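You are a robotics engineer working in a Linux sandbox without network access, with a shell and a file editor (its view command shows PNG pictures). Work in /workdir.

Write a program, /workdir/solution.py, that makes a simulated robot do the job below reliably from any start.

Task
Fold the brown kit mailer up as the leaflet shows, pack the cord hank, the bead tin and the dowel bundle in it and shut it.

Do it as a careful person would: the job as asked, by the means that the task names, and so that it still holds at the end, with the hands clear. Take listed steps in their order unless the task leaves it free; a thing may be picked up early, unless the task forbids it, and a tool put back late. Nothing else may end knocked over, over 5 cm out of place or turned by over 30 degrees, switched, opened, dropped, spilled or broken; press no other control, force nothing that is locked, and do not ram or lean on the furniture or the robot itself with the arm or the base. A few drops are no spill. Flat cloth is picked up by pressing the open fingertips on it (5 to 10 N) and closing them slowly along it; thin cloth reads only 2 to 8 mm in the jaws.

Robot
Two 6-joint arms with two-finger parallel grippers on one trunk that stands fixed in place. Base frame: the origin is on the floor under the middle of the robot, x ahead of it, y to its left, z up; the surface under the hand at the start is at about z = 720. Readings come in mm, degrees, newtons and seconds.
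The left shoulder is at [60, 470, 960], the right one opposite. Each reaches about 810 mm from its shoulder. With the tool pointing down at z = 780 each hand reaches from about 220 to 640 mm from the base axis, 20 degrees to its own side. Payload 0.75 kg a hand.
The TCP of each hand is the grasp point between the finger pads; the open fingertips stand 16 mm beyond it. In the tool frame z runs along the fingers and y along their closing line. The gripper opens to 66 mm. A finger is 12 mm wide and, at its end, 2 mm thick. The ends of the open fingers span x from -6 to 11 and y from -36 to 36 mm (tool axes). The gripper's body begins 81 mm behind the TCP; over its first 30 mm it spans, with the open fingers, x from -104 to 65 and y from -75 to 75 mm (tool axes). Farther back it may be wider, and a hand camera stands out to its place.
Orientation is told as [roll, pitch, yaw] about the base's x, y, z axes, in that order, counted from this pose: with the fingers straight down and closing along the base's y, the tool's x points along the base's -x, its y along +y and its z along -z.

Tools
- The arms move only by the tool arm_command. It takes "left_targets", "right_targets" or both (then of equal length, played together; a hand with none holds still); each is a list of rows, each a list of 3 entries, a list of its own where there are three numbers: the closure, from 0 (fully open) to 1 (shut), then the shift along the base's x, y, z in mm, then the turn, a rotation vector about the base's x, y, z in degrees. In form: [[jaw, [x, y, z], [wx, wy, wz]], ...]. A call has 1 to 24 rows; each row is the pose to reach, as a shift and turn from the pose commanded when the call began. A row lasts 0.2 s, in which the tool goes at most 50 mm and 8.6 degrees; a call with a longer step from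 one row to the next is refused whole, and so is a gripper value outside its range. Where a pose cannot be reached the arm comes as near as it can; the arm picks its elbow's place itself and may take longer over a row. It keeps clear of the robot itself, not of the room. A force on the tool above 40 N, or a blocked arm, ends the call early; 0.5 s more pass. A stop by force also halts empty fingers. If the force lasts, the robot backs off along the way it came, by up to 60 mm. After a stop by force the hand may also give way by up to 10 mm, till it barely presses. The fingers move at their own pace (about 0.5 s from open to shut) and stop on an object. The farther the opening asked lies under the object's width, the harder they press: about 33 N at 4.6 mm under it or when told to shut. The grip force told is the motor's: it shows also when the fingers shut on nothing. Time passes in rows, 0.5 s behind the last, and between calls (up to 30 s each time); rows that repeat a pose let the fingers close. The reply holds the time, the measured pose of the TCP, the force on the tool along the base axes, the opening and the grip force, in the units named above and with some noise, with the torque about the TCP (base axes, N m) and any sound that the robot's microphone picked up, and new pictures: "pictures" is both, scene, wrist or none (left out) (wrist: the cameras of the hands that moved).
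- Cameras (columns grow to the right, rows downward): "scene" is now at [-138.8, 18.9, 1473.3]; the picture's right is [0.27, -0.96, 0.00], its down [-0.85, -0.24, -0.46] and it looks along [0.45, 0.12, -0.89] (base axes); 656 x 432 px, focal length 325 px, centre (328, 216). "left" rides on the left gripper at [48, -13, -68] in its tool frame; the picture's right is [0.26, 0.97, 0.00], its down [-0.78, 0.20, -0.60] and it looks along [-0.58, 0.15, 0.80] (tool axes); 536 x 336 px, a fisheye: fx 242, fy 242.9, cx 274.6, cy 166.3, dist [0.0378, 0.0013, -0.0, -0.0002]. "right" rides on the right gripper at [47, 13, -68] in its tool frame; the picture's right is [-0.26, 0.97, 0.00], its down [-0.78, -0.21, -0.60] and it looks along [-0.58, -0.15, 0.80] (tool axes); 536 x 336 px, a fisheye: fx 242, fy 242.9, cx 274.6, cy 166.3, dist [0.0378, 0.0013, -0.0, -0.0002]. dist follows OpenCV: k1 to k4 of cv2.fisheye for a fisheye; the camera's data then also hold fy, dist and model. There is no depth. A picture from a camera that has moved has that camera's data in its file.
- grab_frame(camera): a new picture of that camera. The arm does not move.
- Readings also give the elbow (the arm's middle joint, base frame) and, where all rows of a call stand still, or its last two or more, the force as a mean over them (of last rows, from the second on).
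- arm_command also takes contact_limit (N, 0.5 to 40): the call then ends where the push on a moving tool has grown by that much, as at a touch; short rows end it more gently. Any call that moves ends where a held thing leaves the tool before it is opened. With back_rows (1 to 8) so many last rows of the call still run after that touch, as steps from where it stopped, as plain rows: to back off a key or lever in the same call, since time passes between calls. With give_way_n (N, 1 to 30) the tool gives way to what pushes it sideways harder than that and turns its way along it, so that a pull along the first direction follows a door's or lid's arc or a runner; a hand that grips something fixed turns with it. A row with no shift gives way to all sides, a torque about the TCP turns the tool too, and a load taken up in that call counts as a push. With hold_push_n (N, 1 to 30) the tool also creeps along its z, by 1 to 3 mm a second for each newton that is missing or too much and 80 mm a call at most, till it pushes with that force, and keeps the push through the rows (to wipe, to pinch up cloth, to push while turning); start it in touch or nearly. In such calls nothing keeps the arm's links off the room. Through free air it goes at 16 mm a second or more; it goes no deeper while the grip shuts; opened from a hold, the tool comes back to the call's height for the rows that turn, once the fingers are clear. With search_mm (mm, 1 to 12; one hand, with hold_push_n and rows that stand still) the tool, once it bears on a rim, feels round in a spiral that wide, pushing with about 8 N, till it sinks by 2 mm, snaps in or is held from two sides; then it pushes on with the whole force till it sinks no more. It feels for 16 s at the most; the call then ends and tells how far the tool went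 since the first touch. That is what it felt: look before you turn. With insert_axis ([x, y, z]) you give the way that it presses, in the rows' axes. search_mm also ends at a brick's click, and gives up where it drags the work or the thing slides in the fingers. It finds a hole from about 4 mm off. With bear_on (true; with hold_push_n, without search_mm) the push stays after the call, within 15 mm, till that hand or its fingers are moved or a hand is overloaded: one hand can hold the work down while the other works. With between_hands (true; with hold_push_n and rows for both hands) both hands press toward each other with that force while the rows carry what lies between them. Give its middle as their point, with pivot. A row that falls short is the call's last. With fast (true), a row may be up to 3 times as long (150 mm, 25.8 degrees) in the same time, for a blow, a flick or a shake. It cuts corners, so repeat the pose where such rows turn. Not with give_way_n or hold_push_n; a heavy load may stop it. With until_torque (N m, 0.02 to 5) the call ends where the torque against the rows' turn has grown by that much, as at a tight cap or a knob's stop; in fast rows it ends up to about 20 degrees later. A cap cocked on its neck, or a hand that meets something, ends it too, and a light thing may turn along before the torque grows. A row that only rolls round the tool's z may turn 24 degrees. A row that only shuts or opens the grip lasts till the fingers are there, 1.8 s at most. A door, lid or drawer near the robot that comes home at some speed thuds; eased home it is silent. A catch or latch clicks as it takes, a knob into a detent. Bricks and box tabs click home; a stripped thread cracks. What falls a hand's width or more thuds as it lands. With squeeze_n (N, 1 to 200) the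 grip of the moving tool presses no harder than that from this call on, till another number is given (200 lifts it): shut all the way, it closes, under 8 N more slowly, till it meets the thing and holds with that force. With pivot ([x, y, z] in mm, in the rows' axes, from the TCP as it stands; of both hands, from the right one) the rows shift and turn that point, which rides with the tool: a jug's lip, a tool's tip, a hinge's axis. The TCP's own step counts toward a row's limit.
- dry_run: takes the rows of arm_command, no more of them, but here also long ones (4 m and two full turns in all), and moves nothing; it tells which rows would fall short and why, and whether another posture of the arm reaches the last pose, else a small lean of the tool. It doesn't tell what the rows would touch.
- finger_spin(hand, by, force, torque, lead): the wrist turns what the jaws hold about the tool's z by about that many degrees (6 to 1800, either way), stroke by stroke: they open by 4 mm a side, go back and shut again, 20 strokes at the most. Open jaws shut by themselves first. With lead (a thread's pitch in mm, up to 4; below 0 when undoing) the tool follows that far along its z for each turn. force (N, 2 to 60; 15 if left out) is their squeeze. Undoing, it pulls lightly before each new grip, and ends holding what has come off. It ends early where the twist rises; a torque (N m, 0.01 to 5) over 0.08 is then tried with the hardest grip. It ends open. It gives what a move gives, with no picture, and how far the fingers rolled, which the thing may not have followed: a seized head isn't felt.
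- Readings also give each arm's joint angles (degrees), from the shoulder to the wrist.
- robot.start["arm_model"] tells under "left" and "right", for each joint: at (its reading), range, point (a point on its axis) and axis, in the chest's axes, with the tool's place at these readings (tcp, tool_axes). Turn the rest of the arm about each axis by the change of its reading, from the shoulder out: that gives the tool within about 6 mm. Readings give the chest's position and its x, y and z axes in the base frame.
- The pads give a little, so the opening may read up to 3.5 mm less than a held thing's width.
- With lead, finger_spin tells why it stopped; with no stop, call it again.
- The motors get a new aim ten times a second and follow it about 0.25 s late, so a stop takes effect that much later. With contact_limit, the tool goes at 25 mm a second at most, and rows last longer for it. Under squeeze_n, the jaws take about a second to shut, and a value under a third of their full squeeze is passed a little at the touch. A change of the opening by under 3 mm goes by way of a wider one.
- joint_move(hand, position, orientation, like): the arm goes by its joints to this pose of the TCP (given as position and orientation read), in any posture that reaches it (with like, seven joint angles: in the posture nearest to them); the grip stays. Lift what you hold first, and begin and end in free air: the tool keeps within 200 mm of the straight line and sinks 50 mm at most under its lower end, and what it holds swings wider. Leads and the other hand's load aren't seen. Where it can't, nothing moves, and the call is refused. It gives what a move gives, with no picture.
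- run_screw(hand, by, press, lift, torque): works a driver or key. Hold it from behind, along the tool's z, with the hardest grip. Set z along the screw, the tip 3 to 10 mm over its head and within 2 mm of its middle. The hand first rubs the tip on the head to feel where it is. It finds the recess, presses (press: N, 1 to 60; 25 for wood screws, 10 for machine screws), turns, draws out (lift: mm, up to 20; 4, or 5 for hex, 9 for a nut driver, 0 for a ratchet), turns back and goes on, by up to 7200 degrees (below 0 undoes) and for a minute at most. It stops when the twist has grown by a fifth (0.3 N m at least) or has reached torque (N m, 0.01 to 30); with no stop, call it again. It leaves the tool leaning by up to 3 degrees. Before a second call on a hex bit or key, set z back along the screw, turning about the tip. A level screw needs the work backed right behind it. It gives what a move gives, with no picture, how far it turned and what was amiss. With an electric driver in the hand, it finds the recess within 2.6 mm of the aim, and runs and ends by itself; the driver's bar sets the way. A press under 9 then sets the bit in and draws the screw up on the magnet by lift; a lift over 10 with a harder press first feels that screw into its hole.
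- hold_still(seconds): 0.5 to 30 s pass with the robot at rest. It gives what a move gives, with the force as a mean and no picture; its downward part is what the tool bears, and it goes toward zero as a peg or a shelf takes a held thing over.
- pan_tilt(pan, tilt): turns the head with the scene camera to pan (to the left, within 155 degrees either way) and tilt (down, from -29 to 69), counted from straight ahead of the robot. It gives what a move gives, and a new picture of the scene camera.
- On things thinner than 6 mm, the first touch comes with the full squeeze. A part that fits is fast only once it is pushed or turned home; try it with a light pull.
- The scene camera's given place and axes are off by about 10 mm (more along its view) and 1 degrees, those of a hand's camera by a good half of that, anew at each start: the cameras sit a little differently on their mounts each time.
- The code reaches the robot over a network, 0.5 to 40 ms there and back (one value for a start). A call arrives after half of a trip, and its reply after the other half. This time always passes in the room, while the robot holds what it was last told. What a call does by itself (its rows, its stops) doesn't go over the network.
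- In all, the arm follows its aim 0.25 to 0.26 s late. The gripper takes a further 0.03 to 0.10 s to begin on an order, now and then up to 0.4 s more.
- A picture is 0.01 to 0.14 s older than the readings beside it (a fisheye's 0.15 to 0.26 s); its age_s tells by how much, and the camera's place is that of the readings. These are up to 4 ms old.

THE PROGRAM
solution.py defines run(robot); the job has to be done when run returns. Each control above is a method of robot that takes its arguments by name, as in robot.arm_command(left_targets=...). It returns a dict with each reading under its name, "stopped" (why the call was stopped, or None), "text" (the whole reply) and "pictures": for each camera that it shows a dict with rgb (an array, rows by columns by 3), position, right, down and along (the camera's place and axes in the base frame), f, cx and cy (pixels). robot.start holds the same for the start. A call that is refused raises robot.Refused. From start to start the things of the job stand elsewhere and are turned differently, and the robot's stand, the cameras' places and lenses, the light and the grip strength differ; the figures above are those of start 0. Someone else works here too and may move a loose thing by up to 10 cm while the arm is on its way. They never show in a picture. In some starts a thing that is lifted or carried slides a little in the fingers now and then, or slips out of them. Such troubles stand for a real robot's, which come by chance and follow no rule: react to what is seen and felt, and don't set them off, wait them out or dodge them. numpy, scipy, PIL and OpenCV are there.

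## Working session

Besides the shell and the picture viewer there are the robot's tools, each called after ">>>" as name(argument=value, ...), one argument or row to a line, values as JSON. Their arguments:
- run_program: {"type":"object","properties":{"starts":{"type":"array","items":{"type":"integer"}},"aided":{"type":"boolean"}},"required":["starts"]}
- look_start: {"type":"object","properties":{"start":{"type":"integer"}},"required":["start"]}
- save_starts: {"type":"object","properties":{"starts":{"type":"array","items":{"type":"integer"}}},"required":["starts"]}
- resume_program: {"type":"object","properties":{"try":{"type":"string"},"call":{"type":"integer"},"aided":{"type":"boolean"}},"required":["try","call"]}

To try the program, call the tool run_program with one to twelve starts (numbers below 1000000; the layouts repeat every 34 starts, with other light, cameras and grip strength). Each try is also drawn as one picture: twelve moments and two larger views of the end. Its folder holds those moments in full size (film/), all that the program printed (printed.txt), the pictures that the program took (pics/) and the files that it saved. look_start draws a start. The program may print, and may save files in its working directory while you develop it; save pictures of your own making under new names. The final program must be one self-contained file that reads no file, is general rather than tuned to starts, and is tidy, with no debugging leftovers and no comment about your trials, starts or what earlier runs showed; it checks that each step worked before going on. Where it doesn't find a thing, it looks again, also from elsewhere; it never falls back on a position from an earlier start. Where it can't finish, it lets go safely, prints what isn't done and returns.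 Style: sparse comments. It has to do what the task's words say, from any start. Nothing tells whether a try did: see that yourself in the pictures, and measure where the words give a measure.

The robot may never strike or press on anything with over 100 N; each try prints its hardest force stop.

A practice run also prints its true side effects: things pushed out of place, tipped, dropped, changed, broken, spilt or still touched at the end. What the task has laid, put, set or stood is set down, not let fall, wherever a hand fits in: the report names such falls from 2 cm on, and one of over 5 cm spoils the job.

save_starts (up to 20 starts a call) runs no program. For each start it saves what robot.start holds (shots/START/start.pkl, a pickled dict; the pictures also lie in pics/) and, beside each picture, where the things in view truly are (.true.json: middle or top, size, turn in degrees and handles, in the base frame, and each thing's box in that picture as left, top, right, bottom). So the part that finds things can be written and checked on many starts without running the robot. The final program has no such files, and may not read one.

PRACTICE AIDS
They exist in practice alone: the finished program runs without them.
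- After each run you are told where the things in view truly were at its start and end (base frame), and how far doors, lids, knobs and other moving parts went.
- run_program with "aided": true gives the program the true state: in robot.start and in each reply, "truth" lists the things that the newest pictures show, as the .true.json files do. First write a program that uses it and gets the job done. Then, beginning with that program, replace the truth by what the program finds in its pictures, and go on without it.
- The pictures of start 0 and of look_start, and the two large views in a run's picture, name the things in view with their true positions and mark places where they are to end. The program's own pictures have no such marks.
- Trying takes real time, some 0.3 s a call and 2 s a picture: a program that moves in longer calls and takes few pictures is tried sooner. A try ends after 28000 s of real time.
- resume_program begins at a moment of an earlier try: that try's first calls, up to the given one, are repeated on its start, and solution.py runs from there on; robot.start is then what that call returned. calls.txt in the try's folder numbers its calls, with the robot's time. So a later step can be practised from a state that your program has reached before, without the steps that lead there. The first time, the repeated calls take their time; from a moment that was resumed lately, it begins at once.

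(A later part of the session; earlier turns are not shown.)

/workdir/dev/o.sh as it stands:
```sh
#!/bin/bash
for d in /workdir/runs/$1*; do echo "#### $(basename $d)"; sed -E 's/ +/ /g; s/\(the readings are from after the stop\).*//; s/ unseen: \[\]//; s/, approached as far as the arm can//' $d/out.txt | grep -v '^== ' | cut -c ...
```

>>> run_program(
  starts=[15,30,7,23],
  aided=true,
)

```text
start 15: the program ran to its end; ended at 417 s after 186 calls; force stops 1, the hardest at 47 N; side effects: none; picture: runs/067_start15/film.png
truly, at the start (base frame, mm): brown kit mailer middle [263.0, -130.0, 721.0], turned -108.0 degrees; cord hank middle [404.0, 172.0, 730.0], turned -134.0 degrees; brown kit mailer inside top [267.0, -131.0, 723.0], turned -108.0 degrees; bead tin middle [480.0, 22.0, 730.0], turned 38.0 degrees; dowel bundle middle [415.0, -389.0, 728.0], turned 65.0 degrees; brown kit mailer right lid wing middle [390.0, -278.0, 721.0], turned to 0.0 degrees (shut 90.0, open 0.0); brown kit mailer left wall top middle [310.0, 18.0, 721.0], turned to 0.0 degrees (shut 90.0, open 0.0); brown kit mailer left inner wall middle [320.0, 48.0, 721.0], turned to 0.0 degrees (shut 90.0, open 0.0); brown kit mailer left outer wall middle [300.0, -13.0, 721.0], turned to -0.0 degrees (shut 90.0, open 0.0); brown kit mailer tuck flap middle [494.0, -203.0, 721.0], turned to -0.0 degrees (shut 90.0, open 0.0); brown kit mailer left front ear middle [220.0, 3.0, 721.0], turned to -0.0 degrees (shut 90.0, open 0.0); brown kit mailer lid middle [420.0, -179.0, 721.0], turned to -0.0 degrees (shut 90.0, open 0.0); brown kit mailer left back ear middle [375.0, -46.0, 721.0], turned to 0.0 degrees (shut 90.0, open 0.0); brown kit mailer right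 back ear middle [307.0, -263.0, 721.0], turned to 0.0 degrees (shut 90.0, open 0.0); brown kit mailer front wall middle [184.0, -105.0, 721.0], turned to 0.0 degrees (shut 90.0, open 0.0); brown kit mailer back wall middle [343.0, -155.0, 721.0], turned to -0.0 degrees (shut 90.0, open 0.0)
truly, at the end (base frame, mm): brown kit mailer middle [359.0, -4.0, 722.0], turned -104.0 degrees; cord hank middle [324.0, 264.0, 751.0], turned -178.0 degrees; brown kit mailer inside top [362.0, -5.0, 723.0], turned -104.0 degrees; bead tin middle [506.0, 196.0, 730.0], turned 38.0 degrees; dowel bundle middle [415.0, -389.0, 728.0], turned 65.0 degrees; brown kit mailer right inner wall middle [314.0, -185.0, 723.0], turned to 1.2 degrees (shut 90.0, open 0.0); brown kit mailer right wall top middle [322.0, -154.0, 722.0], turned to 1.3 degrees (shut 90.0, open 0.0); brown kit mailer right outer wall middle [330.0, -123.0, 722.0], turned to 0.0 degrees (shut 90.0, open 0.0); brown kit mailer left inner wall middle [403.0, 177.0, 722.0], turned to 0.7 degrees (shut 90.0, open 0.0); brown kit mailer right back ear middle [374.0, -102.0, 754.0], turned to 84.9 degrees (shut 90.0, open 0.0); brown kit mailer left wall top middle [395.0, 147.0, 722.0], turned to -0.7 degrees (shut 90.0, open 0.0); brown kit mailer right front ear middle [273.0, -99.0, 749.0], turned to -13.2 degrees (shut 90.0, open 0.0); brown kit mailer right lid wing middle [400.0, -119.0, 831.0], turned to 16.0 degrees (shut 90.0, open 0.0); brown kit mailer left outer wall middle [387.0, 115.0, 722.0], turned to 0.1 degrees (shut 90.0, open 0.0); brown kit mailer left front ear middle [325.0, 120.0, 749.0], turned to -17.9 degrees (shut 90.0, open 0.0); brown kit mailer left back ear middle [445.0, 92.0, 748.0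], turned to -1.8 degrees (shut 90.0, open 0.0)
truly, parts that move: brown kit mailer right lid wing turns from 90 (shut) to 0 (open) degrees: 0 at the start, 0 to 40.9 on the way, 16 at the end; brown kit mailer left wall top turns from 90 (shut) to 0 (open) degrees: 0 at the start, -1.1 to 1.6 on the way, -0.7 at the end; brown kit mailer left inner wall turns from 90 (shut) to 0 (open) degrees: 0 at the start, 0 to 1.3 on the way, 0.7 at the end; brown kit mailer left outer wall turns from 90 (shut) to 0 (open) degrees: -0 at the start, -0.1 to 2.4 on the way, 0.1 at the end; brown kit mailer tuck flap turns from 90 (shut) to 0 (open) degrees: -0 at the start, -0 to 0.1 on the way, 0.1 at the end; brown kit mailer left front ear turns from 90 (shut) to 0 (open) degrees: -0 at the start, -41 to 1.2 on the way, -17.9 at the end; brown kit mailer lid turns from 90 (shut) to 0 (open) degrees: -0 at the start, -0 to 10.3 on the way, 8.4 at the end; brown kit mailer left back ear turns from 90 (shut) to 0 (open) degrees: 0 at the start, -14.8 to 0.1 on the way, -1.8 at the end

start 30: the program ran to its end; ended at 396 s after 174 calls; force stops 0; side effects: none; picture: runs/067_start30/film.png
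truly, at the start (base frame, mm): brown kit mailer middle [300.0, 156.0, 721.0], turned -123.0 degrees; cord hank middle [501.0, 425.0, 730.0], turned 30.0 degrees; brown kit mailer inside top [303.0, 154.0, 723.0], turned -123.0 degrees; bead tin middle [509.0, 316.0, 730.0], turned -41.0 degrees; dowel bundle middle [479.0, -193.0, 728.0], turned 166.0 degrees; yellow cord peg middle [327.0, 467.0, 730.0], turned -90.0 degrees; green cord peg middle [492.0, 518.0, 730.0], turned -90.0 degrees; green swag cord middle [422.0, 560.0, 725.0]; brown kit mailer left inner wall middle [402.0, 313.0, 721.0], turned to 0.0 degrees (shut 90.0, open 0.0); brown kit mailer left wall top middle [384.0, 286.0, 721.0], turned to 0.0 degrees (shut 90.0, open 0.0); yellow cord peg middle [327.0, 603.0, 730.0], turned -90.0 degrees; brown kit mailer left front ear middle [294.0, 296.0, 721.0], turned to -0.0 degrees (shut 90.0, open 0.0); yellow swag cord middle [239.0, 535.0, 724.0]; brown kit mailer left outer wall middle [367.0, 259.0, 721.0], turned to -0.0 degrees (shut 90.0, open 0.0); green cord peg middle [492.0, 602.0, 730.0], turned -90.0 degrees; brown kit mailer right back ear middle [307.0, 17.0, 721.0], turned to 0.0 degrees (shut 90.0, open 0.0)
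truly, at the end (base frame, mm): brown kit mailer middle [383.0, 24.0, 722.0], turned -98.0 degrees; cord hank middle [501.0, 425.0, 730.0], turned 30.0 degrees; brown kit mailer inside top [387.0, 24.0, 723.0], turned -98.0 degrees; bead tin middle [509.0, 316.0, 730.0], turned -41.0 degrees; brown kit mailer right front ear middle [311.0, -80.0, 749.0], turned to -2.7 degrees (shut 90.0, open 0.0); brown kit mailer left front ear middle [341.0, 145.0, 749.0], turned to -9.1 degrees (shut 90.0, open 0.0); brown kit mailer right lid wing middle [437.0, -87.0, 831.0], turned to 16.4 degrees (shut 90.0, open 0.0); brown kit mailer left lid wing middle [472.0, 116.0, 830.0], turned to 0.2 degrees (shut 90.0, open 0.0); brown kit mailer right wall top middle [361.0, -129.0, 722.0], turned to 1.3 degrees (shut 90.0, open 0.0); brown kit mailer right back ear middle [408.0, -72.0, 754.0], turned to 86.3 degrees (shut 90.0, open 0.0); brown kit mailer right inner wall middle [357.0, -161.0, 723.0], turned to 1.2 degrees (shut 90.0, open 0.0); brown kit mailer right outer wall middle [366.0, -97.0, 722.0], turned to 0.0 degrees (shut 90.0, open 0.0); brown kit mailer left wall top middle [405.0, 177.0, 722.0], turned to -0.7 degrees (shut 90.0, open 0.0); brown kit mailer left outer wall middle [401.0, 145.0, 722.0], turned to 0.1 degrees (shut 90.0, open 0.0); brown kit mailer left inner wall middle [410.0, 209.0, 722.0], turned to 0.7 degrees (shut 90.0, open 0.0); brown kit mailer left back ear middle [460.0, 128.0, 748.0], turned to -2.1 degrees (shut 90.0, open 0.0)
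truly, parts that move: brown kit mailer left inner wall turns from 90 (shut) to 0 (open) degrees: 0 at the start, 0 to 1.1 on the way, 0.7 at the end; brown kit mailer left wall top turns from 90 (shut) to 0 (open) degrees: 0 at the start, -1 to 1.6 on the way, -0.7 at the end; brown kit mailer left front ear turns from 90 (shut) to 0 (open) degrees: -0 at the start, -24 to 1.1 on the way, -9.1 at the end; brown kit mailer left outer wall turns from 90 (shut) to 0 (open) degrees: -0 at the start, -0.1 to 2.4 on the way, 0.1 at the end; brown kit mailer right back ear turns from 90 (shut) to 0 (open) degrees: 0 at the start, -15.1 to 152 on the way, 86.3 at the end; brown kit mailer left back ear turns from 90 (shut) to 0 (open) degrees: 0 at the start, -15.1 to 0.1 on the way, -2.1 at the end; brown kit mailer front wall turns from 90 (shut) to 0 (open) degrees: 0 at the start, 0 to 146.8 on the way, 86.2 at the end; brown kit mailer back wall turns from 90 (shut) to 0 (open) degrees: -0 at the start, -0 to 116.1 on the way, 76.2 at the end

start 7: the program ran to its end; ended at 568 s after 267 calls; force stops 5, the hardest at 40 N; side effects: none; picture: runs/067_start7/film.png
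truly, at the start (base frame, mm): brown kit mailer middle [307.0, -37.0, 721.0], turned -80.0 degrees; cord hank middle [456.0, 221.0, 730.0], turned -76.0 degrees; brown kit mailer inside top [311.0, -36.0, 723.0], turned -80.0 degrees; bead tin middle [360.0, 311.0, 730.0], turned 70.0 degrees; dowel bundle middle [448.0, -257.0, 728.0], turned 89.0 degrees; brown kit mailer right outer wall middle [328.0, -157.0, 721.0], turned to -0.0 degrees (shut 90.0, open 0.0); brown kit mailer right wall top middle [334.0, -189.0, 721.0], turned to 0.0 degrees (shut 90.0, open 0.0); brown kit mailer right back ear middle [407.0, -134.0, 721.0], turned to 0.0 degrees (shut 90.0, open 0.0); brown kit mailer right front ear middle [246.0, -163.0, 721.0], turned to -0.0 degrees (shut 90.0, open 0.0); brown kit mailer right inner wall middle [339.0, -220.0, 721.0], turned to 0.0 degrees (shut 90.0, open 0.0); brown kit mailer back wall middle [388.0, -22.0, 721.0], turned to -0.0 degrees (shut 90.0, open 0.0); brown kit mailer front wall middle [225.0, -51.0, 721.0], turned to 0.0 degrees (shut 90.0, open 0.0); brown kit mailer right lid wing middle [487.0, -109.0, 721.0], turned to 0.0 degrees (shut 90.0, open 0.0); brown kit mailer lid middle [469.0, -8.0, 721.0], turned to -0.0 degrees (shut 90.0, open 0.0); brown kit mailer left wall top middle [280.0, 116.0, 721.0], turned to 0.0 degrees (shut 90.0, open 0.0); brown kit mailer left inner wall middle [274.0, 147.0, 721.0], turned to 0.0 degrees (shut 90.0, open 0.0)
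truly, at the end (base frame, mm): brown kit mailer middle [380.0, 1.0, 773.0], turned -85.0 degrees; cord hank middle [453.0, 254.0, 730.0], turned 1.0 degrees; brown kit mailer inside top [382.0, 2.0, 769.0], turned -85.0 degrees; bead tin middle [360.0, 311.0, 730.0], turned 70.0 degrees; dowel bundle middle [444.0, -295.0, 728.0], turned -1.0 degrees; brown kit mailer right front ear middle [406.0, -90.0, 817.0], turned to 81.5 degrees (shut 90.0, open 0.0); brown kit mailer left front ear middle [389.0, 95.0, 817.0], turned to 83.4 degrees (shut 90.0, open 0.0); brown kit mailer left wall top middle [366.0, 156.0, 773.0], turned to 0.4 degrees (shut 90.0, open 0.0); brown kit mailer left outer wall middle [369.0, 123.0, 773.0], turned to 1.1 degrees (shut 90.0, open 0.0); brown kit mailer left inner wall middle [364.0, 187.0, 774.0], turned to 0.4 degrees (shut 90.0, open 0.0); brown kit mailer right outer wall middle [411.0, -108.0, 780.0], turned to 50.6 degrees (shut 90.0, open 0.0); brown kit mailer right wall top middle [437.0, -124.0, 788.0], turned to 38.1 degrees (shut 90.0, open 0.0); brown kit mailer right inner wall middle [448.0, -97.0, 793.0], turned to 68.6 degrees (shut 90.0, open 0.0); brown kit mailer front wall middle [387.0, 2.0, 838.0], turned to 79.7 degrees (shut 90.0, open 0.0); brown kit mailer left back ear middle [415.0, 98.0, 747.0], turned to 83.5 degrees (shut 90.0, open 0.0); brown kit mailer right lid wing middle [515.0, -89.0, 739.0], turned to 14.4 degrees (shut 90.0, open 0.0)
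truly, parts that move: brown kit mailer right outer wall turns from 90 (shut) to 0 (open) degrees: -0 at the start, -8 to 90.9 on the way, 50.6 at the end; brown kit mailer right wall top turns from 90 (shut) to 0 (open) degrees: 0 at the start, -1 to 71.5 on the way, 38.1 at the end; brown kit mailer right back ear turns from 90 (shut) to 0 (open) degrees: 0 at the start, -14.2 to 150 on the way, 82.9 at the end; brown kit mailer right front ear turns from 90 (shut) to 0 (open) degrees: -0 at the start, -36.7 to 143.8 on the way, 81.5 at the end; brown kit mailer right inner wall turns from 90 (shut) to 0 (open) degrees: 0 at the start, 0 to 121.9 on the way, 68.6 at the end; brown kit mailer back wall turns from 90 (shut) to 0 (open) degrees: -0 at the start, -0.1 to 109.4 on the way, 79.8 at the end; brown kit mailer front wall turns from 90 (shut) to 0 (open) degrees: 0 at the start, 0 to 150.6 on the way, 79.7 at the end; brown kit mailer right lid wing turns from 90 (shut) to 0 (open) degrees: 0 at the start, 0 to 41.7 on the way, 14.4 at the end

start 23: the program ran to its end; ended at 644 s after 311 calls; force stops 2, the hardest at 40 N; side effects: none; picture: runs/067_start23/film.png
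truly, at the start (base frame, mm): brown kit mailer middle [282.0, 138.0, 721.0], turned -102.0 degrees; cord hank middle [528.0, 389.0, 730.0], turned 69.0 degrees; brown kit mailer inside top [286.0, 138.0, 723.0], turned -102.0 degrees; bead tin middle [433.0, 296.0, 730.0], turned -180.0 degrees; dowel bundle middle [438.0, -190.0, 728.0], turned 140.0 degrees; brown kit mailer right back ear middle [338.0, 11.0, 721.0], turned to 0.0 degrees (shut 90.0, open 0.0); brown kit mailer right lid wing middle [422.0, 4.0, 721.0], turned to 0.0 degrees (shut 90.0, open 0.0); brown kit mailer right outer wall middle [256.0, 19.0, 721.0], turned to -0.0 degrees (shut 90.0, open 0.0); brown kit mailer right wall top middle [250.0, -13.0, 721.0], turned to 0.0 degrees (shut 90.0, open 0.0); brown kit mailer right inner wall middle [243.0, -44.0, 721.0], turned to 0.0 degrees (shut 90.0, open 0.0); brown kit mailer back wall middle [363.0, 121.0, 721.0], turned to -0.0 degrees (shut 90.0, open 0.0); yellow cord peg middle [327.0, 467.0, 730.0], turned -90.0 degrees; brown kit mailer lid middle [443.0, 105.0, 721.0], turned to -0.0 degrees (shut 90.0, open 0.0); brown kit mailer right front ear middle [178.0, 44.0, 721.0], turned to -0.0 degrees (shut 90.0, open 0.0); brown kit mailer left inner wall middle [320.0, 321.0, 721.0], turned to 0.0 degrees (shut 90.0, open 0.0); brown kit mailer tuck flap middle [519.0, 89.0, 721.0], turned to -0.0 degrees (shut 90.0, open 0.0)
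truly, at the end (base frame, mm): brown kit mailer middle [405.0, 65.0, 721.0], turned -92.0 degrees; cord hank middle [528.0, 389.0, 730.0], turned 69.0 degrees; brown kit mailer inside top [409.0, 65.0, 723.0], turned -92.0 degrees; bead tin middle [434.0, 303.0, 730.0], turned -175.0 degrees; dowel bundle middle [439.0, -253.0, 728.0], turned 180.0 degrees; brown kit mailer right inner wall middle [401.0, -39.0, 790.0], turned to 68.0 degrees (shut 90.0, open 0.0); brown kit mailer right wall top middle [401.0, -63.0, 772.0], turned to 26.9 degrees (shut 90.0, open 0.0); brown kit mailer right lid wing middle [474.0, -33.0, 831.0], turned to 49.5 degrees (shut 90.0, open 0.0); brown kit mailer left front ear middle [367.0, 158.0, 755.0], turned to 84.3 degrees (shut 90.0, open 0.0); brown kit mailer right front ear middle [361.0, -25.0, 755.0], turned to 86.3 degrees (shut 90.0, open 0.0); brown kit mailer right outer wall middle [401.0, -45.0, 745.0], turned to 54.4 degrees (shut 90.0, open 0.0); brown kit mailer left lid wing middle [496.0, 165.0, 827.0], turned to 0.2 degrees (shut 90.0, open 0.0); brown kit mailer right back ear middle [444.0, -29.0, 756.0], turned to 82.6 degrees (shut 90.0, open 0.0); brown kit mailer left back ear middle [450.0, 157.0, 756.0], turned to 81.2 degrees (shut 90.0, open 0.0); brown kit mailer left wall top middle [409.0, 220.0, 722.0], turned to -0.2 degrees (shut 90.0, open 0.0); brown kit mailer left outer wall middle [408.0, 187.0, 722.0], turned to 0.7 degrees (shut 90.0, open 0.0)
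truly, parts that move: brown kit mailer right back ear turns from 90 (shut) to 0 (open) degrees: 0 at the start, -15.1 to 144.3 on the way, 82.6 at the end; brown kit mailer right lid wing turns from 90 (shut) to 0 (open) degrees: 0 at the start, 0 to 96.4 on the way, 49.5 at the end; brown kit mailer right outer wall turns from 90 (shut) to 0 (open) degrees: -0 at the start, -1.8 to 96.7 on the way, 54.4 at the end; brown kit mailer right wall top turns from 90 (shut) to 0 (open) degrees: 0 at the start, -1 to 31.4 on the way, 26.9 at the end; brown kit mailer right inner wall turns from 90 (shut) to 0 (open) degrees: 0 at the start, -5 to 119.4 on the way, 68 at the end; brown kit mailer back wall turns from 90 (shut) to 0 (open) degrees: -0 at the start, -0 to 85.4 on the way, 68.6 at the end; brown kit mailer lid turns from 90 (shut) to 0 (open) degrees: -0 at the start, -0.1 to 9.3 on the way, 6.8 at the end; brown kit mailer right front ear turns from 90 (shut) to 0 (open) degrees: -0 at the start, -23.8 to 161.4 on the way, 86.3 at the end
```

```bash
cd /workdir; dev/o.sh 067
```

```text
#### 067_start15
calibrated [ 265.1 -135.1 -18.1] shift [ 2.1 -5.1 -0.1]
 14 place cord hank [ 406.1 166.9 -134.1]
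PRINT move the cord hank out of the way: the cord hank is not in the fingers
 22 true [ 265.1 -135.1 -18.1]
 23 place cord hank [ 331.1 148.9 -133.1]
 24 place cord hank [ 331.1 148.9 -133.1]
 !! 31 ['put:1188', 'park:1257', 'clear_table:1309'] ['stopped in row 3 (left hand): the force on the tool passed its limit at 47 N 
PRINT move the cord hank out of the way: stopped in row 3 (left hand): the force on the tool passed its limit at 47 N 
 35 true [ 265.1 -135.1 -18.1]
 36 place cord hank [ 327.1 258.9 -179.1]
 38 place bead tin [482.1 16.9 37.9]
 55 true [306.1 -32.1 0.9]
 79 true [308.1 -34.1 0.9] B=34 Lid=8 rW=17
 87 true [399.1 -20.1 0.9]
100 true [399.1 -19.1 0.9] B=85 Lid=10 rW=17
138 true [403.1 -17.1 0.9] F=89 B=81 lFE=-18 rFE=-13
157 true [382.1 -14.1 -6.1] B=84 lT=-1 rFE=-13 rBE=10
 !! 166 ['reach:260', 'turn_ears:961', 'turn_in_ears:1336'] ["right hand out of reach: row 4 (row 4: the arm would meet the robot's body; short by 14.0 mm and 2.0 degrees)"]
PRINT turn in the right ears: an arm fell short
171 true [361.1 -9.1 -13.1] rFE=-13 rBE=13
 !! 181 ['reach:260', 'turn_ears:961', 'turn_in_ears:1336'] ["right hand out of reach: row 1 (row 1: the arm would meet the robot's body; short by 19.0 mm and 3.0 degrees)"]
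PRINT turn in the right ears: an arm fell short
 !! 183 ['withdraw:710', 'turn_in_ears:1336'] ["right hand out of reach: row 3 (row 3: the arm would meet the robot's body; short by 19.0 mm and 0.0 degrees)"]
 !! 184 ['withdraw:710', 'turn_in_ears:1336'] ["right hand out of reach: row 3 (row 3: the arm would meet the robot's body; short by 19.0 mm and 0.0 degrees)"]
 !! 185 ['withdraw:710', 'turn_in_ears:1336'] ["right hand out of reach: row 3 (row 3: the arm would meet the robot's body; short by 22.0 mm and 0.0 degrees)"]
 !! 186 ['travel:689', 'views:723', 'observe:728'] ["right hand out of reach: row 1 (row 1: the arm would meet the robot's body; short by 14.0 mm and 7.0 degrees)"]
GAVE UP an arm fell short
#### 067_start23
calibrated [282.9 141. -11.4] shift [0.9 3. 0.6]
 14 place dowel bundle [ 438.9 -187. 140.6]
 32 true [306.9 28. -0.4]
PRINT lift the lid: a flap slid off the right fingertip
 45 true [306.9 28. -0.4] B=-0 rW=5
 69 true [307.9 27. -0.4] B=35 Lid=8 rW=24
 77 true [399.9 21. 0.6]
 90 true [399.9 21. 0.6] B=85 lBE=-2 rBE=-2 rW=24
 !! 105 ['raise_front:927', 'raise_walls:1331'] ['stopped in row 6 (right hand): the force on the tool passed its limit at 40 N 
PRINT raise the front wall: stopped in row 6 (right hand): the force on the tool passed its limit at 40 N 
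111 true [403.9 25. -0.4] F=0 B=81 rFE=5
144 true [406.9 27. 0.6] F=86 lFE=-8 rFE=-2
161 true [414.9 30. 3.6] F=73 lT=-1 rFE=92 rBE=71 rW=27
173 true [414.9 30. 3.6] B=76 rFE=92 rBE=83
195 true [414.9 29. 3.6] F=77 B=80 lFE=85 lBE=82
PRINT roll the right wall: the right inner wall did not roll over
224 true [414.9 30. 3.6] F=87 rFE=74 rO=0 rT=-1 rI=4
 !! 240 ['roll_side:998', 'roll_sides:1343'] ['stopped in row 6 (left hand): the force on the tool passed its limit at 40 N 
PRINT roll the right wall: stopped in row 6 (left hand): the force on the tool passed its limit at 40 N 
245 true [420.9 37. 8.6] rO=1 rT=2 rI=16
PRINT roll the right wall: the right inner wall did not roll over
269 true [421.9 54. 6.6] F=72 B=66 rFE=86 rO=54 rT=27 rI=66 rW=50
PRINT roll the right wall: the right inner wall did not roll over
290 true [413.9 62. 2.6] rO=54 rT=27 rI=67
PRINT roll the right wall: the right inner wall did not roll over
311 true [405.9 68. -1.4] rO=54 rT=27 rI=68
GAVE UP could not roll the right wall
#### 067_start30
calibrated [299.5 157.8 -32.6] shift [-0.5 1.8 0.4]
 16 place dowel bundle [ 478.5 -191.2 166.4]
 35 true [297.5 45.8 -5.6]
 43 true [308.5 25.8 -1.6]
 69 true [309.5 23.8 -0.6] B=34 Lid=8 rW=17
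 77 true [399.5 20.8 -0.6]
 90 true [398.5 21.8 -0.6] B=84 lBE=-2 rW=17
126 true [402.5 23.8 -0.6] F=86 lFE=-9 rFE=-3
145 true [383.5 25.8 -7.6] lT=-1 rFE=-3 rBE=9
 !! 154 ['reach:260', 'turn_ears:961', 'turn_in_ears:1336'] ["right hand out of reach: row 3 (row 3: the arm would meet the robot's body; short by 13.0 mm and 2.0 degrees)"]
PRINT turn in the right ears: an arm fell short
159 true [382.5 25.8 -7.6] rFE=-3 rBE=86
 !! 161 ['travel:689', 'hold:695', 'turn_ears:960'] ["right hand out of reach: row 7 (row 7: the arm would meet the robot's body; short by 5.0 mm and 7.0 degrees)"]
PRINT turn in the right ears: an arm fell short
 !! 163 ['withdraw:710', 'turn_in_ears:1336'] ["right hand out of reach: row 1 (row 1: the arm would meet the robot's body; short by 6.0 mm and 1.0 degrees)"]
167 true [382.5 25.8 -7.6] rFE=-3 rBE=86
 !! 169 ['travel:689', 'hold:695', 'turn_ears:960'] ["right hand out of reach: row 7 (row 7: the arm would meet the robot's body; short by 6.0 mm and 8.0 degrees)"]
PRINT turn in the right ears: an arm fell short
174 true [382.5 25.8 -7.6] rFE=-3 rBE=86
GAVE UP could not turn in the right ears
#### 067_start7
calibrated [310.3 -32.9 10.6] shift [3.3 4.1 0.6]
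 15 place dowel bundle [ 451.3 -252.9 89.6]
 25 place cord hank [459.3 225.1 -75.4]
 41 true [310.3 -23.9 3.6]
PRINT lift the lid: a flap slid off the right fingertip
 54 true [311.3 -23.9 4.6] B=-0 rW=5
 80 true [312.3 -23.9 5.6] B=33 Lid=8 rW=18
 88 true [399.3 -18.9 -0.4]
101 true [398.3 -18.9 -0.4] B=84 rW=18
136 true [411.3 -13.9 3.6] F=89 B=81 lFE=-16 rFE=-12
154 true [391.3 -11.9 -3.4] B=84 lT=-1 rFE=-12 rBE=12 rW=14
170 true [389.3 -11.9 -3.4] F=79 B=75 rFE=82 rBE=85
190 true [389.3 -11.9 -3.4] B=79 lFE=84 lBE=84
 !! 206 ['roll_side:998', 'roll_sides:1343'] ['stopped in row 4 (left hand): the force on the tool passed its limit at 40 N 
PRINT roll the right wall: stopped in row 4 (left hand): the force on the tool passed its limit at 40 N 
211 true [392.3 -6.9 -1.4] rO=0 rT=0 rI=20
 !! 217 ['roll_side:998', 'roll_sides:1343'] ['stopped in row 5 (left hand): the force on the tool passed its limit at 40 N 
PRINT roll the right wall: stopped in row 5 (left hand): the force on the tool passed its limit at 40 N 
222 true [396.3 0.1 0.6] rO=0 rT=0 rI=20
 !! 228 ['roll_side:998', 'roll_sides:1343'] ['stopped in row 5 (left hand): the force on the tool passed its limit at 40 N 
PRINT roll the right wall: stopped in row 5 (left hand): the force on the tool passed its limit at 40 N 
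233 true [401.3 6.1 3.6] rO=0 rT=0 rI=20
 !! 240 ['roll_side:998', 'roll_sides:1343'] ['stopped in row 5 (left hand): the force on the tool passed its limit at 40 N 
PRINT roll the right wall: stopped in row 5 (left hand): the force on the tool passed its limit at 40 N 
245 true [405.3 14.1 7.6] rO=0 rT=-0 rI=20
 !! 262 ['roll_side:1015', 'roll_sides:1343'] ['stopped in row 6 (right hand): the force on the tool passed its limit at 40 N 
PRINT roll the right wall: stopped in row 6 (right hand): the force on the tool passed its limit at 40 N 
267 true [383.3 5.1 5.6] B=80 rO=51 rT=38 rI=69
GAVE UP could not roll the right wall
```

```bash
cd /workdir; python3 dev/lg.py 067_start15 101 157 'F|B|rFE|lFE|rBE' | cut -c1-140
```

```text
101 travel:689 L(-45 76 135.2)e(-23 56 103)f(-6 5 2)g0 R(-76 -121 46.2)e(1 0 1)f(-6 -6 3)g56 box 397 -14 722 1/0 lFE=1 rBE=-1
102 travel:689 L(-21 21 30.8)e(1 1 -1)f(-4 6 4)g0 R(-76 -120 46.2)e(1 1 1)f(-3 -5 4)g56 box 397 -14 722 1/0 B=84 lFE=1
103 hold:696 L(-22 20 9.2)e(0 0 -1)f(-4 6 5)g0 box 397 -14 722 1/0 B=84 lFE=1
104 hold:697 L(-21 20 3.0)e(1 0 0)f(5 -4 17)g0 box 397 -14 721 1/0 B=84 lFE=1
105 pry:837 R(-75 -119 14.4)e(2 2 2)f(2 1 4)g56 box 397 -14 721 1/0 B=83 lFE=1 rBE=-1
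106 pry:837 R(-79 -123 11.1)e(-2 -2 -1)f(2 2 3)g56 box 397 -14 721 1/0 B=83 lFE=1 rBE=-1
107 pry:837 R(-79 -123 10.9)e(-2 -2 -1)f(-6 -5 3)g56 box 397 -14 721 1/0 B=83 lFE=1 rBE=-1
108 pry:838 R(-78 -123 3.9)e(-1 -2 1)f(2 3 15)g56 box 397 -14 721 1/0 B=82 lFE=1 rBE=-1
109 pry:843 R(-77 -113 4.0)e(0 -3 0)f(-4 -10 8)g57 box 397 -14 721 1/0 B=82 lFE=1 rBE=-1
110 pry:843 R(-77 -113 4.4)e(0 -0 0)f(6 4 -5)g57 box 397 -14 721 1/0 B=82 lFE=1 rBE=-1
111 pry:850 R(-77 -111 19.7)e(0 -0 -0)f(-2 -7 -8)g57 box 397 -14 721 1/0 B=82 lFE=1 rBE=-1 rFE=18
112 pry:850 R(-77 -104 33.9)e(0 -1 0)f(-2 -6 -5)g57 box 397 -14 721 1/0 B=82 lFE=1 rBE=-1 rFE=36
113 pry:850 R(-76 -96 43.2)e(1 0 1)f(-2 -4 -3)g57 box 397 -14 721 1/0 B=82 lFE=1 rFE=50
114 pry:857 R(-75 -110 49.4)e(2 1 -1)f(6 7 -6)g56 box 397 -14 721 1/0 B=82 lFE=1 rBE=-1 rFE=20
115 raise_front:926 R(-88 -138 14.1)e(-0 -2 -1)f(-5 -4 8)g30 box 397 -14 721 1/0 B=82 lFE=1 rFE=20
116 raise_front:927 R(-85 -106 16.8)e(3 1 1)f(-2 -3 0)g2 box 397 -14 721 1/0 B=82 lFE=1 rFE=43
117 raise_front:930 R(-54 -110 33.9)e(-3 -0 -3)f(-12 -4 -1)g7 box 398 -14 722 1/1 B=82 F=58 lFE=1 rBE=-1 rFE=40
118 raise_front:931 L(-20 21 3.6)e(2 1 1)f(3 -2 19)g0 R(-52 -110 33.9)e(-1 -0 -3)f(-12 -3 -1)g7 box 399 -13 723 2/1 B=82 F=59 lFE=1 rBE=-1 r
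119 raise_front:932 R(-82 -145 56.2)e(-1 0 -1)f(4 4 -9)g30 box 396 -14 721 0/0 B=81 F=30 lFE=1 rFE=22
120 raise_front:935 L(-21 35 31.1)e(1 -0 0)f(5 -7 -8)g0 box 396 -14 721 0/0 B=81 F=30 lFE=1 rFE=22
121 travel:689 L(-28 122 139.0)e(-40 2 107)f(7 -7 -4)g0 R(-122 -92 77.7)e(-11 -132 14)f(-6 -5 4)g0 box 396 -14 721 0/0 F=30 lFE=1 rFE=22
122 travel:689 L(-30 243 169.9)e(-42 123 138)f(7 -4 -4)g0 R(-117 -12 56.2)e(-6 -52 -7)f(-5 -7 3)g0 box 396 -14 721 0/0 B=81 F=30 lFE=1 rFE=2
123 travel:689 L(-22 174 135.2)e(-34 54 103)f(-4 3 4)g0 R(-110 40 62.9)e(1 -0 -0)f(-4 -7 3)g0 box 396 -14 721 0/0 B=81 F=30 lFE=1 rFE=22
124 travel:689 L(11 120 33.3)e(-1 0 1)f(-5 4 4)g0 R(-110 40 63.1)e(1 0 -0)f(-2 -5 3)g0 box 396 -14 721 0/0 B=81 F=30 lFE=1 rFE=22
125 hold:696 L(11 120 10.2)e(-1 -0 0)f(-4 5 5)g0 box 396 -14 721 0/0 B=81 F=30 lFE=1 rFE=22
126 hold:697 L(11 120 1.8)e(-1 0 -1)f(2 -2 21)g0 box 396 -14 722 0/0 B=81 F=30 lFE=1 rFE=22
127 raise_front:939 R(-114 41 14.9)e(-3 1 1)f(-4 -7 6)g0 box 396 -14 721 0/0 B=81 F=24 lFE=1 rFE=22
128 raise_front:939 R(-115 41 12.7)e(-4 1 -1)f(-7 -10 7)g0 box 396 -14 721 0/0 B=81 F=21 lFE=1 rFE=22
129 raise_front:939 R(-115 41 12.5)e(-4 1 -1)f(-9 -11 6)g0 box 396 -14 721 0/0 B=81 F=21 lFE=1 rFE=22
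130 raise_front:940 R(-16 44 32.4)e(-3 4 11)f(-19 -21 26)g0 box 401 -12 721 1/0 B=81 F=142 lFE=-8 rFE=-6
131 raise_front:941 L(14 123 1.7)e(2 3 -1)f(0 1 23)g0 R(-11 44 26.5)e(1 4 5)f(-11 -10 16)g0 box 401 -12 721 1/0 B=81 F=152 lFE=-41 rFE=-41
132 raise_front:942 R(-63 38 44.2)e(6 -2 -1)f(7 11 -8)g0 box 401 -12 721 1/0 B=81 F=90 lFE=-18 rFE=-13
133 raise_front:944 R(-69 36 86.3)e(5 -4 -4)f(2 1 -7)g0 box 401 -12 721 1/0 B=81 F=89 lFE=-18 rFE=-13
134 raise_front:945 L(14 138 32.1)e(2 -2 -1)f(5 -4 -8)g0 box 401 -12 721 1/0 B=81 F=89 lFE=-18 rFE=-13
135 travel:689 L(-19 143 116.4)e(56 -0 -61)f(6 -5 -6)g66 R(-57 -43 128.8)e(18 100 -48)f(8 9 -5)g66 box 401 -12 721 1/0 F=89 lFE=-18 rFE=-13
136 travel:689 L(-50 139 148.6)e(25 -4 -28)f(5 -5 -6)g66 R(-61 -105 158.6)e(14 38 -18)f(8 8 -4)g66 box 401 -12 721 1/0 lFE=-18 rFE=-13
137 travel:689 L(-75 144 175.9)e(-0 1 -1)f(9 -5 -4)g66 R(-70 -145 176.4)e(5 -2 -1)f(9 4 -3)g66 box 401 -12 721 1/0 lFE=-18 rFE=-13
138 look_down:718 box 401 -12 721 1/0 lFE=-18 rFE=-13
139 travel:689 L(-36 140 111.8)e(-36 -25 80)f(-5 4 3)g0 R(16 -139 110.4)e(-64 36 65)f(-6 -3 3)g0 box 401 -12 721 1/0 lFE=-18 rBE=-1 rFE=-13
140 travel:689 L(0 164 33.4)e(0 -1 1)f(-6 3 3)g0 R(84 -177 44.8)e(4 -2 -0)f(-7 -1 3)g0 box 401 -12 721 1/0 lFE=-18 rBE=-1
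141 hold:696 L(-1 165 10.4)e(-1 -0 0)f(-5 3 5)g0 box 401 -12 721 1/0 lFE=-18 rBE=-1
142 hold:697 L(-1 166 1.3)e(-1 1 -2)f(0 -3 22)g0 box 401 -12 722 1/0 lFE=-18 rBE=-1
143 turn_ears:961 R(82 -125 26.2)e(2 0 -1)f(-6 -3 4)g0 box 401 -12 722 1/0 lFE=-18 rBE=-1
144 turn_ears:961 R(83 -125 26.0)e(3 0 -1)f(6 2 -8)g0 box 401 -12 722 1/0 lFE=-18 rBE=-1
145 turn_ears:961 R(82 -126 26.1)e(2 -1 -1)f(8 4 -8)g0 box 401 -12 722 1/0 lFE=-18
146 turn_ears:962 R(45 -78 28.7)e(14 -14 4)f(-4 -9 6)g0 box 390 -9 725 -2/2 B=116 lFE=-18 rBE=22
147 turn_ears:963 L(-0 168 1.3)e(-0 3 -2)f(-2 2 26)g0 R(45 -77 28.7)e(14 -13 4)f(-4 -8 6)g0 box 390 -9 725 -2/2 B=116 lFE=-18 rBE=22
148 turn_ears:964 R(15 -171 44.5)e(0 -1 -1)f(6 3 -8)g0 box 380 -9 721 -6/0 lFE=-18 rBE=10
149 turn_ears:961 R(-82 -125 27.8)e(-2 -0 1)f(-4 -3 6)g0 box 380 -9 722 -6/0 lFE=-18 rBE=10 rFE=-13
150 turn_ears:962 R(-35 -61 26.3)e(-5 3 1)f(2 1 1)g0 box 380 -9 722 -6/0 B=84 F=89 lFE=-18 rBE=10 rFE=-13
151 turn_ears:963 L(-1 167 1.4)e(-1 2 -2)f(-2 1 25)g0 R(-35 -61 26.0)e(-5 3 1)f(1 0 1)g0 box 380 -9 722 -6/0 B=84 F=89 lFE=-18 rBE=10 rFE=-1
152 turn_ears:964 R(-12 -171 44.7)e(3 -1 -0)f(6 2 -9)g0 box 380 -9 722 -6/0 lFE=-18 rBE=10 rFE=-13
153 turn_ears:966 L(3 184 31.9)e(3 -1 -1)f(6 -4 -7)g0 box 380 -9 722 -6/0 lFE=-18 rBE=10 rFE=-13
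154 travel:689 L(-19 177 111.5)e(56 34 -66)f(7 -3 -6)g66 R(-38 -169 119.9)e(37 -26 -57)f(1 -1 -7)g66 box 380 -9 722 -6/0 lFE=-18 rBE=10 rFE=
155 travel:689 L(-47 157 144.0)e(28 14 -33)f(7 -4 -4)g66 R(-61 -153 152.9)e(14 -10 -24)f(3 0 -7)g66 box 380 -9 722 -6/0 lFE=-18 rBE=10 rFE=-
156 travel:689 L(-74 144 175.9)e(1 1 -1)f(4 -3 -5)g66 R(-73 -143 179.2)e(2 -0 2)f(5 3 -4)g66 box 380 -9 722 -6/0 lFE=-18 rBE=10 rFE=-13
157 look_down:718 box 380 -9 722 -6/0 lFE=-18 rBE=10 rFE=-13
```

```bash
cd /workdir; python3 dev/lg.py 067_start7 191 218 'rO|rT|rI' | cut -c1-150;  python3 dev/lg.py 067_start7 246 263 'rO|rT|rI' | cut -c1-150; python3 dev/lg.py 067_start23 196 265 'rO|rT|rI' | grep -v -E "travel|hold:|look" | cut -c1-150
```

```text
191 travel:689 L(-34 96 133.7)e(-34 60 44)f(-7 5 2)g0 R(-11 -185 62.2)e(-11 10 17)f(-7 -4 2)g56 box 386 -16 722 -4/0 rI=1 rT=-1
192 travel:689 L(2 35 91.3)e(2 -1 1)f(-8 8 0)g0 R(1 -195 46.4)e(1 0 1)f(-3 -4 3)g56 box 386 -16 722 -4/0 rI=1 rT=-1
193 hold:696 L(1 37 10.5)e(1 1 1)f(-5 4 3)g0 box 386 -16 722 -4/0 rI=1 rT=-1
194 hold:697 L(0 36 2.3)e(0 0 -1)f(-1 2 24)g0 box 386 -16 721 -4/0 rI=1 rT=-1
195 pry:837 R(-0 -195 11.9)e(-0 -0 -0)f(-5 -4 4)g56 box 386 -16 721 -4/0 rI=1 rT=-1
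196 pry:838 R(-1 -196 0.9)e(-1 -0 -2)f(4 4 10)g56 box 386 -16 721 -4/0 rI=1 rT=-1
197 pry:843 R(-1 -185 1.2)e(-1 -0 0)f(-12 -18 12)g57 box 386 -16 721 -4/0 rT=-1
198 pry:843 R(-2 -185 1.1)e(0 -0 -0)f(5 -4 -2)g57 box 386 -16 721 -4/0 rT=-1
199 pry:850 R(-1 -182 19.2)e(1 -1 0)f(-2 -10 -6)g57 box 386 -16 721 -4/0 rI=9 rT=9
200 pry:850 R(-1 -175 34.8)e(1 -1 -0)f(-1 -9 -3)g57 box 386 -16 721 -4/0 rI=20 rT=15
201 pry:850 R(-2 -163 47.9)e(0 -1 1)f(-2 -6 -1)g56 box 386 -16 721 -4/0 rI=39 rT=14
202 pry:850 R(-1 -151 54.2)e(1 -4 -1)f(-7 -10 10)g56 box 386 -16 721 -4/0 rI=59 rT=8
203 pry:857 R(-2 -162 63.0)e(0 -1 0)f(6 6 -6)g56 box 386 -16 721 -4/0 rI=26 rT=1
204 roll_side:997 R(2 -219 8.6)e(2 -4 -0)f(-5 -4 3)g10 box 386 -16 721 -4/0 rI=15 rT=-1
205 roll_side:997 R(-1 -213 8.8)e(-1 2 -0)f(5 2 -3)g0 box 386 -16 721 -4/0 rI=20
206 roll_side:998 R(2 -209 0.4)e(2 -125 -75)f(4 2 -6)g0 box 390 -11 721 -2/0 rI=20 stopped in row 4 (left hand): the force on the tool passed its limi
207 withdraw:710 L(-9 51 67.6)e(-3 2 -5)f(8 -9 -6)g0 box 389 -11 721 -2/0 rI=20
208 withdraw:710 R(0 -242 65.9)e(-1 -1 2)f(6 3 -7)g0 box 389 -11 721 -2/0 rI=20
209 travel:689 L(-46 109 140.2)e(29 -34 -37)f(7 -8 -4)g66 R(-76 -145 178.2)e(-1 -2 1)f(2 -0 -4)g66 box 389 -11 721 -2/0
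210 travel:689 L(-77 145 170.4)e(-2 2 -7)f(7 -5 -4)g66 R(-76 -145 179.2)e(-1 -2 2)f(1 1 -5)g66 box 389 -11 721 -2/0 rI=20
211 look_down:718 box 389 -11 721 -2/0 rI=20
212 travel:689 L(-36 97 128.0)e(-36 61 38)f(-6 7 0)g0 R(2 -236 52.7)e(2 -1 3)f(-5 -1 3)g0 box 389 -11 721 -2/0 rI=20
213 travel:689 L(-2 39 85.3)e(-2 3 -5)f(-6 7 2)g0 R(2 -236 52.8)e(2 -1 3)f(-5 -1 2)g0 box 389 -11 721 -2/0 rI=20
214 hold:696 L(-4 40 4.8)e(-4 4 -5)f(-7 8 5)g0 box 389 -11 721 -2/0 rI=20
215 hold:697 L(-1 36 2.1)e(-1 -0 -1)f(2 -2 24)g0 box 389 -11 721 -2/0 rI=20
216 roll_side:997 R(0 -216 10.3)e(0 -1 1)f(-5 -0 5)g0 box 389 -11 721 -2/0 rI=20
217 roll_side:998 R(6 -209 -0.5)e(6 -125 -76)f(5 2 -6)g0 box 393 -4 721 0/0 rI=20 stopped in row 5 (left hand): the force on the tool passed its limit
218 withdraw:710 L(-8 51 68.2)e(-2 2 -5)f(7 -9 -5)g0 box 393 -4 721 0/0 rI=20
246 travel:689 L(-37 95 129.5)e(-37 59 40)f(-6 8 1)g0 R(-2 -239 49.0)e(-2 -4 -1)f(-8 -2 4)g0 box 402 10 721 7/0 rI=20
247 travel:689 L(-2 39 85.3)e(-2 3 -5)f(-4 9 3)g0 R(-2 -239 48.9)e(-2 -4 -1)f(-4 -1 2)g0 box 402 10 721 7/0 rI=20
248 hold:696 L(-2 38 7.2)e(-2 2 -3)f(-4 6 3)g0 box 402 10 721 7/0 rI=20
249 hold:697 L(-1 37 1.9)e(-1 1 -1)f(0 -1 25)g0 box 402 10 721 7/0 rI=20
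250 roll_side:997 R(-1 -217 9.6)e(-1 -2 1)f(-7 -1 4)g0 box 402 10 721 7/0 rI=20
251 roll_side:998 R(-1 -78 77.5)e(-1 6 2)f(-5 -4 6)g0 box 407 15 721 10/0 rI=50 rO=84 rT=11
252 roll_side:1003 R(-3 -74 69.2)e(-3 8 1)f(-6 -5 9)g0 box 407 15 721 10/0 rI=61 rO=91 rT=15
253 roll_side:1003 R(-4 -74 64.4)e(-4 7 1)f(-4 -3 17)g0 box 407 15 721 10/0 rI=82 rO=90 rT=17
254 roll_side:1003 R(-4 -73 63.3)e(-4 7 4)f(2 -1 25)g0 box 407 15 721 10/0 rI=69 rO=89 rT=36
255 roll_side:1003 R(-4 -74 60.4)e(-4 6 2)f(-5 -3 29)g0 box 407 15 721 10/0 rI=40 rO=85 rT=70
256 roll_side:1004 L(2 41 1.7)e(2 5 -1)f(-1 3 27)g0 R(-4 -74 60.2)e(-4 6 2)f(-5 -2 30)g0 box 407 15 721 10/0 rI=37 rO=85 rT=72
257 roll_side:1005 R(1 -149 82.8)e(1 1 -2)f(8 2 -8)g0 box 407 15 721 10/0 rI=41 rO=46 rT=38
258 roll_side:1007 R(-5 -119 53.7)e(-1 2 -2)f(-8 -2 4)g60 box 407 15 721 10/0 rI=50 rO=46 rT=46
259 roll_side:1008 R(-6 -70 69.6)e(-2 4 1)f(-8 -6 4)g60 box 407 15 721 10/0 rI=41 rO=90 rT=38
260 roll_side:1009 R(-6 -83 40.1)e(-2 6 -2)f(-4 -4 0)g14 box 406 14 721 9/0 rI=107 rO=90 rT=56
261 roll_side:1011 R(-9 -86 40.0)e(-5 5 -5)f(-1 1 -7)g11 box 405 13 722 8/0 rI=116 rO=90 rT=55
262 roll_side:1015 R(-8 -86 39.6)e(-4 4 10)f(2 2 1)g9 box 405 13 721 8/0 rI=122 rO=90 rT=55 stopped in row 6 (right hand): the force on the tool passe
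263 withdraw:710 L(-8 51 67.0)e(-0 -0 -4)f(6 -9 -6)g0 box 405 14 723 8/1 rI=122 rO=90 rT=56
200 pry:837 R(-1 -196 12.1)e(-1 -1 0)f(-7 -4 3)g56 box 414 26 721 3/0 rI=1 rT=-1
201 pry:838 R(1 -195 2.0)e(1 0 -1)f(6 4 9)g56 box 414 26 721 3/0 rI=1 rT=-1
202 pry:843 R(-0 -185 2.1)e(-0 -1 0)f(-12 -16 8)g57 box 414 26 721 3/0 rT=-1
203 pry:843 R(-0 -185 2.2)e(1 -0 0)f(8 -3 -0)g57 box 414 27 721 3/0 rT=-1
204 pry:850 R(1 -183 19.8)e(2 -0 -0)f(-2 -10 -6)g57 box 414 27 721 3/0 rI=9 rT=9
205 pry:850 R(2 -173 38.8)e(2 2 3)f(1 -2 -6)g56 box 414 27 721 3/0 rI=8 rT=2
206 pry:850 R(-7 -148 48.9)e(-6 11 -2)f(-8 -7 1)g56 box 414 27 721 3/0 rI=3 rT=-1
207 pry:857 R(0 -173 59.4)e(1 -0 1)f(10 7 -5)g56 box 414 27 721 3/0 rI=3 rT=-1
208 roll_side:997 R(2 -215 8.6)e(2 0 -0)f(-5 -2 4)g12 box 414 27 721 3/0 rI=3 rT=-1
209 roll_side:998 R(-7 -78 75.7)e(-7 6 -0)f(-7 -5 5)g1 box 414 27 721 3/0 rT=-1
210 roll_side:1003 R(-9 -75 64.7)e(-9 7 -3)f(-6 -4 4)g1 box 414 27 721 3/0 rT=-1
211 roll_side:1003 R(-13 -76 51.9)e(-13 5 -11)f(-0 -1 5)g1 box 414 27 721 3/0 rI=3 rT=-1
212 roll_side:1003 R(-3 -89 41.8)e(-3 -9 -17)f(4 -2 10)g0 box 414 27 721 3/0 rI=3 rT=-1
213 roll_side:1003 R(-2 -91 39.9)e(-2 -11 -18)f(2 -3 15)g0 box 414 27 721 3/0 rI=3 rT=-1
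214 roll_side:1004 L(-0 36 3.5)e(-0 0 1)f(1 -0 23)g0 R(-2 -91 39.9)e(-2 -11 -18)f(2 -3 15)g0 box 414 27 721 3/0 rI=3 rT=-1
215 roll_side:1005 R(-0 -149 84.4)e(-0 1 -1)f(7 3 -7)g1 box 414 27 721 3/0 rI=4 rT=-1
216 roll_side:1007 R(-8 -119 56.8)e(-4 2 2)f(-7 -4 3)g60 box 414 27 721 3/0 rI=4 rT=-1
217 roll_side:1008 R(-9 -67 68.8)e(-5 7 0)f(-7 -5 4)g60 box 414 27 721 3/0 rT=-1
218 roll_side:1009 R(-5 -86 41.3)e(-1 3 -1)f(-6 -8 2)g12 box 414 27 721 3/0 rI=4 rT=-1
219 roll_side:1011 R(-2 -90 44.1)e(2 1 -1)f(-4 -5 1)g0 box 414 27 721 3/0 rI=4 rT=-1
220 withdraw:710 L(-9 49 71.1)e(-0 -0 -1)f(7 -9 -6)g0 box 414 27 721 3/0 rT=-1
221 withdraw:710 R(-20 -91 110.3)e(1 0 -1)f(7 8 -5)g0 box 414 27 721 3/0
229 pry:837 R(-1 -197 11.2)e(-1 -1 -1)f(-8 -5 3)g56 box 414 27 721 3/0 rI=4 rT=-1
230 pry:838 R(1 -196 2.0)e(1 -1 -1)f(4 2 9)g56 box 414 27 721 3/0 rI=4 rT=-1
231 pry:843 R(1 -186 2.2)e(1 -1 0)f(-12 -17 8)g58 box 414 27 721 3/0 rI=4 rT=-1
232 pry:843 R(1 -185 2.2)e(1 0 -0)f(-8 -14 2)g57 box 414 27 721 3/0 rI=4 rT=-1
233 pry:850 R(3 -181 22.7)e(2 2 2)f(-3 -10 -4)g57 box 415 28 721 3/0 rI=15 rT=8
234 pry:850 R(0 -164 41.1)e(-0 9 2)f(0 -4 -4)g56 box 415 28 721 3/0 rI=36 rO=1 rT=15
235 pry:850 R(0 -153 49.5)e(-1 -1 -5)f(-10 -8 2)g56 box 415 28 721 3/0 rI=36 rO=10 rT=15
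236 pry:850 R(1 -151 50.4)e(0 -3 -6)f(-10 -9 3)g56 box 415 28 721 3/0 rI=37 rO=11 rT=16
237 pry:857 R(4 -162 65.0)e(3 -0 0)f(10 7 -5)g56 box 415 28 721 3/0 rI=16 rT=2
238 roll_side:997 R(2 -216 10.2)e(2 -1 1)f(-6 -3 5)g0 box 414 28 721 3/0 rI=15 rT=2
239 roll_side:997 R(-0 -214 8.5)e(-0 1 -0)f(3 -0 3)g0 box 414 28 721 3/0 rI=15 rT=2
240 roll_side:998 R(15 -204 3.6)e(15 -120 -72)f(2 -0 -1)g0 box 420 35 721 8/0 rI=16 rO=1 rT=2 stopped in row 6 (left hand): the force on the tool pass
241 withdraw:710 L(-6 54 68.9)e(-1 1 -4)f(7 -9 -5)g0 box 420 34 721 8/0 rI=16 rO=1 rT=2
242 withdraw:710 R(14 -242 60.7)e(0 -4 -5)f(8 2 -7)g0 box 420 34 721 8/0 rI=16 rT=2
250 roll_side:997 R(-1 -218 8.0)e(-1 -3 -1)f(-7 -1 4)g0 box 421 33 721 8/0 rI=16 rO=1 rT=2
251 roll_side:997 R(1 -215 7.8)e(1 -0 -1)f(-8 -1 2)g0 box 421 33 721 8/0 rI=16 rO=1 rT=2
252 roll_side:998 R(2 -89 73.7)e(2 -5 -2)f(-10 -10 6)g0 box 425 39 721 11/0 rI=-5 rO=93 rT=3
253 roll_side:1001 R(2 -86 73.4)e(2 -3 -2)f(-10 -11 5)g0 box 425 39 721 11/0 rI=-3 rO=94 rT=5
254 roll_side:1001 R(2 -85 73.5)e(2 -2 -1)f(-2 -8 3)g0 box 425 39 721 11/0 rI=-2 rO=95 rT=5
255 roll_side:1003 R(2 -85 66.1)e(2 -3 -2)f(-8 -7 8)g0 box 425 39 721 11/0 rI=-3 rO=96 rT=4
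256 roll_side:1003 R(-3 -88 50.4)e(-3 -7 -13)f(-3 -6 6)g0 box 425 39 721 11/0 rI=2 rO=96 rT=2
257 roll_side:1003 R(-13 -91 27.8)e(-13 -11 -31)f(4 -3 3)g0 box 425 39 721 11/0 rI=2 rO=94 rT=2
258 roll_side:1003 R(-15 -92 23.8)e(-15 -12 -34)f(3 -3 4)g0 box 425 39 721 11/0 rI=2 rO=93 rT=2
259 roll_side:1004 L(3 39 3.4)e(3 3 0)f(-1 3 27)g0 R(-16 -92 23.0)e(-16 -12 -35)f(3 -4 4)g0 box 425 39 721 11/0 rI=2 rO=93 rT=2
260 roll_side:1005 R(1 -149 83.9)e(1 1 -1)f(10 3 -8)g0 box 425 39 721 11/0 rI=3 rO=55 rT=2
261 roll_side:1007 R(-5 -121 55.5)e(-1 -0 0)f(-8 -5 5)g60 box 425 39 721 11/0 rI=7 rO=83 rT=5
262 roll_side:1008 R(-4 -73 68.4)e(-0 1 -0)f(-7 -7 5)g59 box 425 39 721 11/0 rI=27 rO=97 rT=18
263 roll_side:1009 R(-3 -80 51.7)e(1 9 9)f(-8 -8 11)g18 box 425 39 721 11/0 rI=119 rO=91 rT=17
264 roll_side:1011 R(-3 -83 51.5)e(1 8 7)f(-7 -6 5)g17 box 425 39 721 11/0 rI=118 rO=90 rT=23
265 withdraw:710 L(-5 51 71.7)e(1 -1 -0)f(6 -9 -6)g0 box 425 39 721 11/0 rI=116 rO=90 rT=25
```

```bash
cd /workdir; grep -n "def roll_side\|def side\|def crease" old/lib1.py old/src1/*.py | head; ls old old/src1; awk '/def roll_side/,/def seat/' old/lib1.py | head -70
```

```text
old/lib1.py:68:def side_wall(J,h):
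old:
harness.py
lib1.py
src1
src2

old/src1:
a_geom.py
b_view.py
c_blank.py
c_panels.py
d_job.py
```

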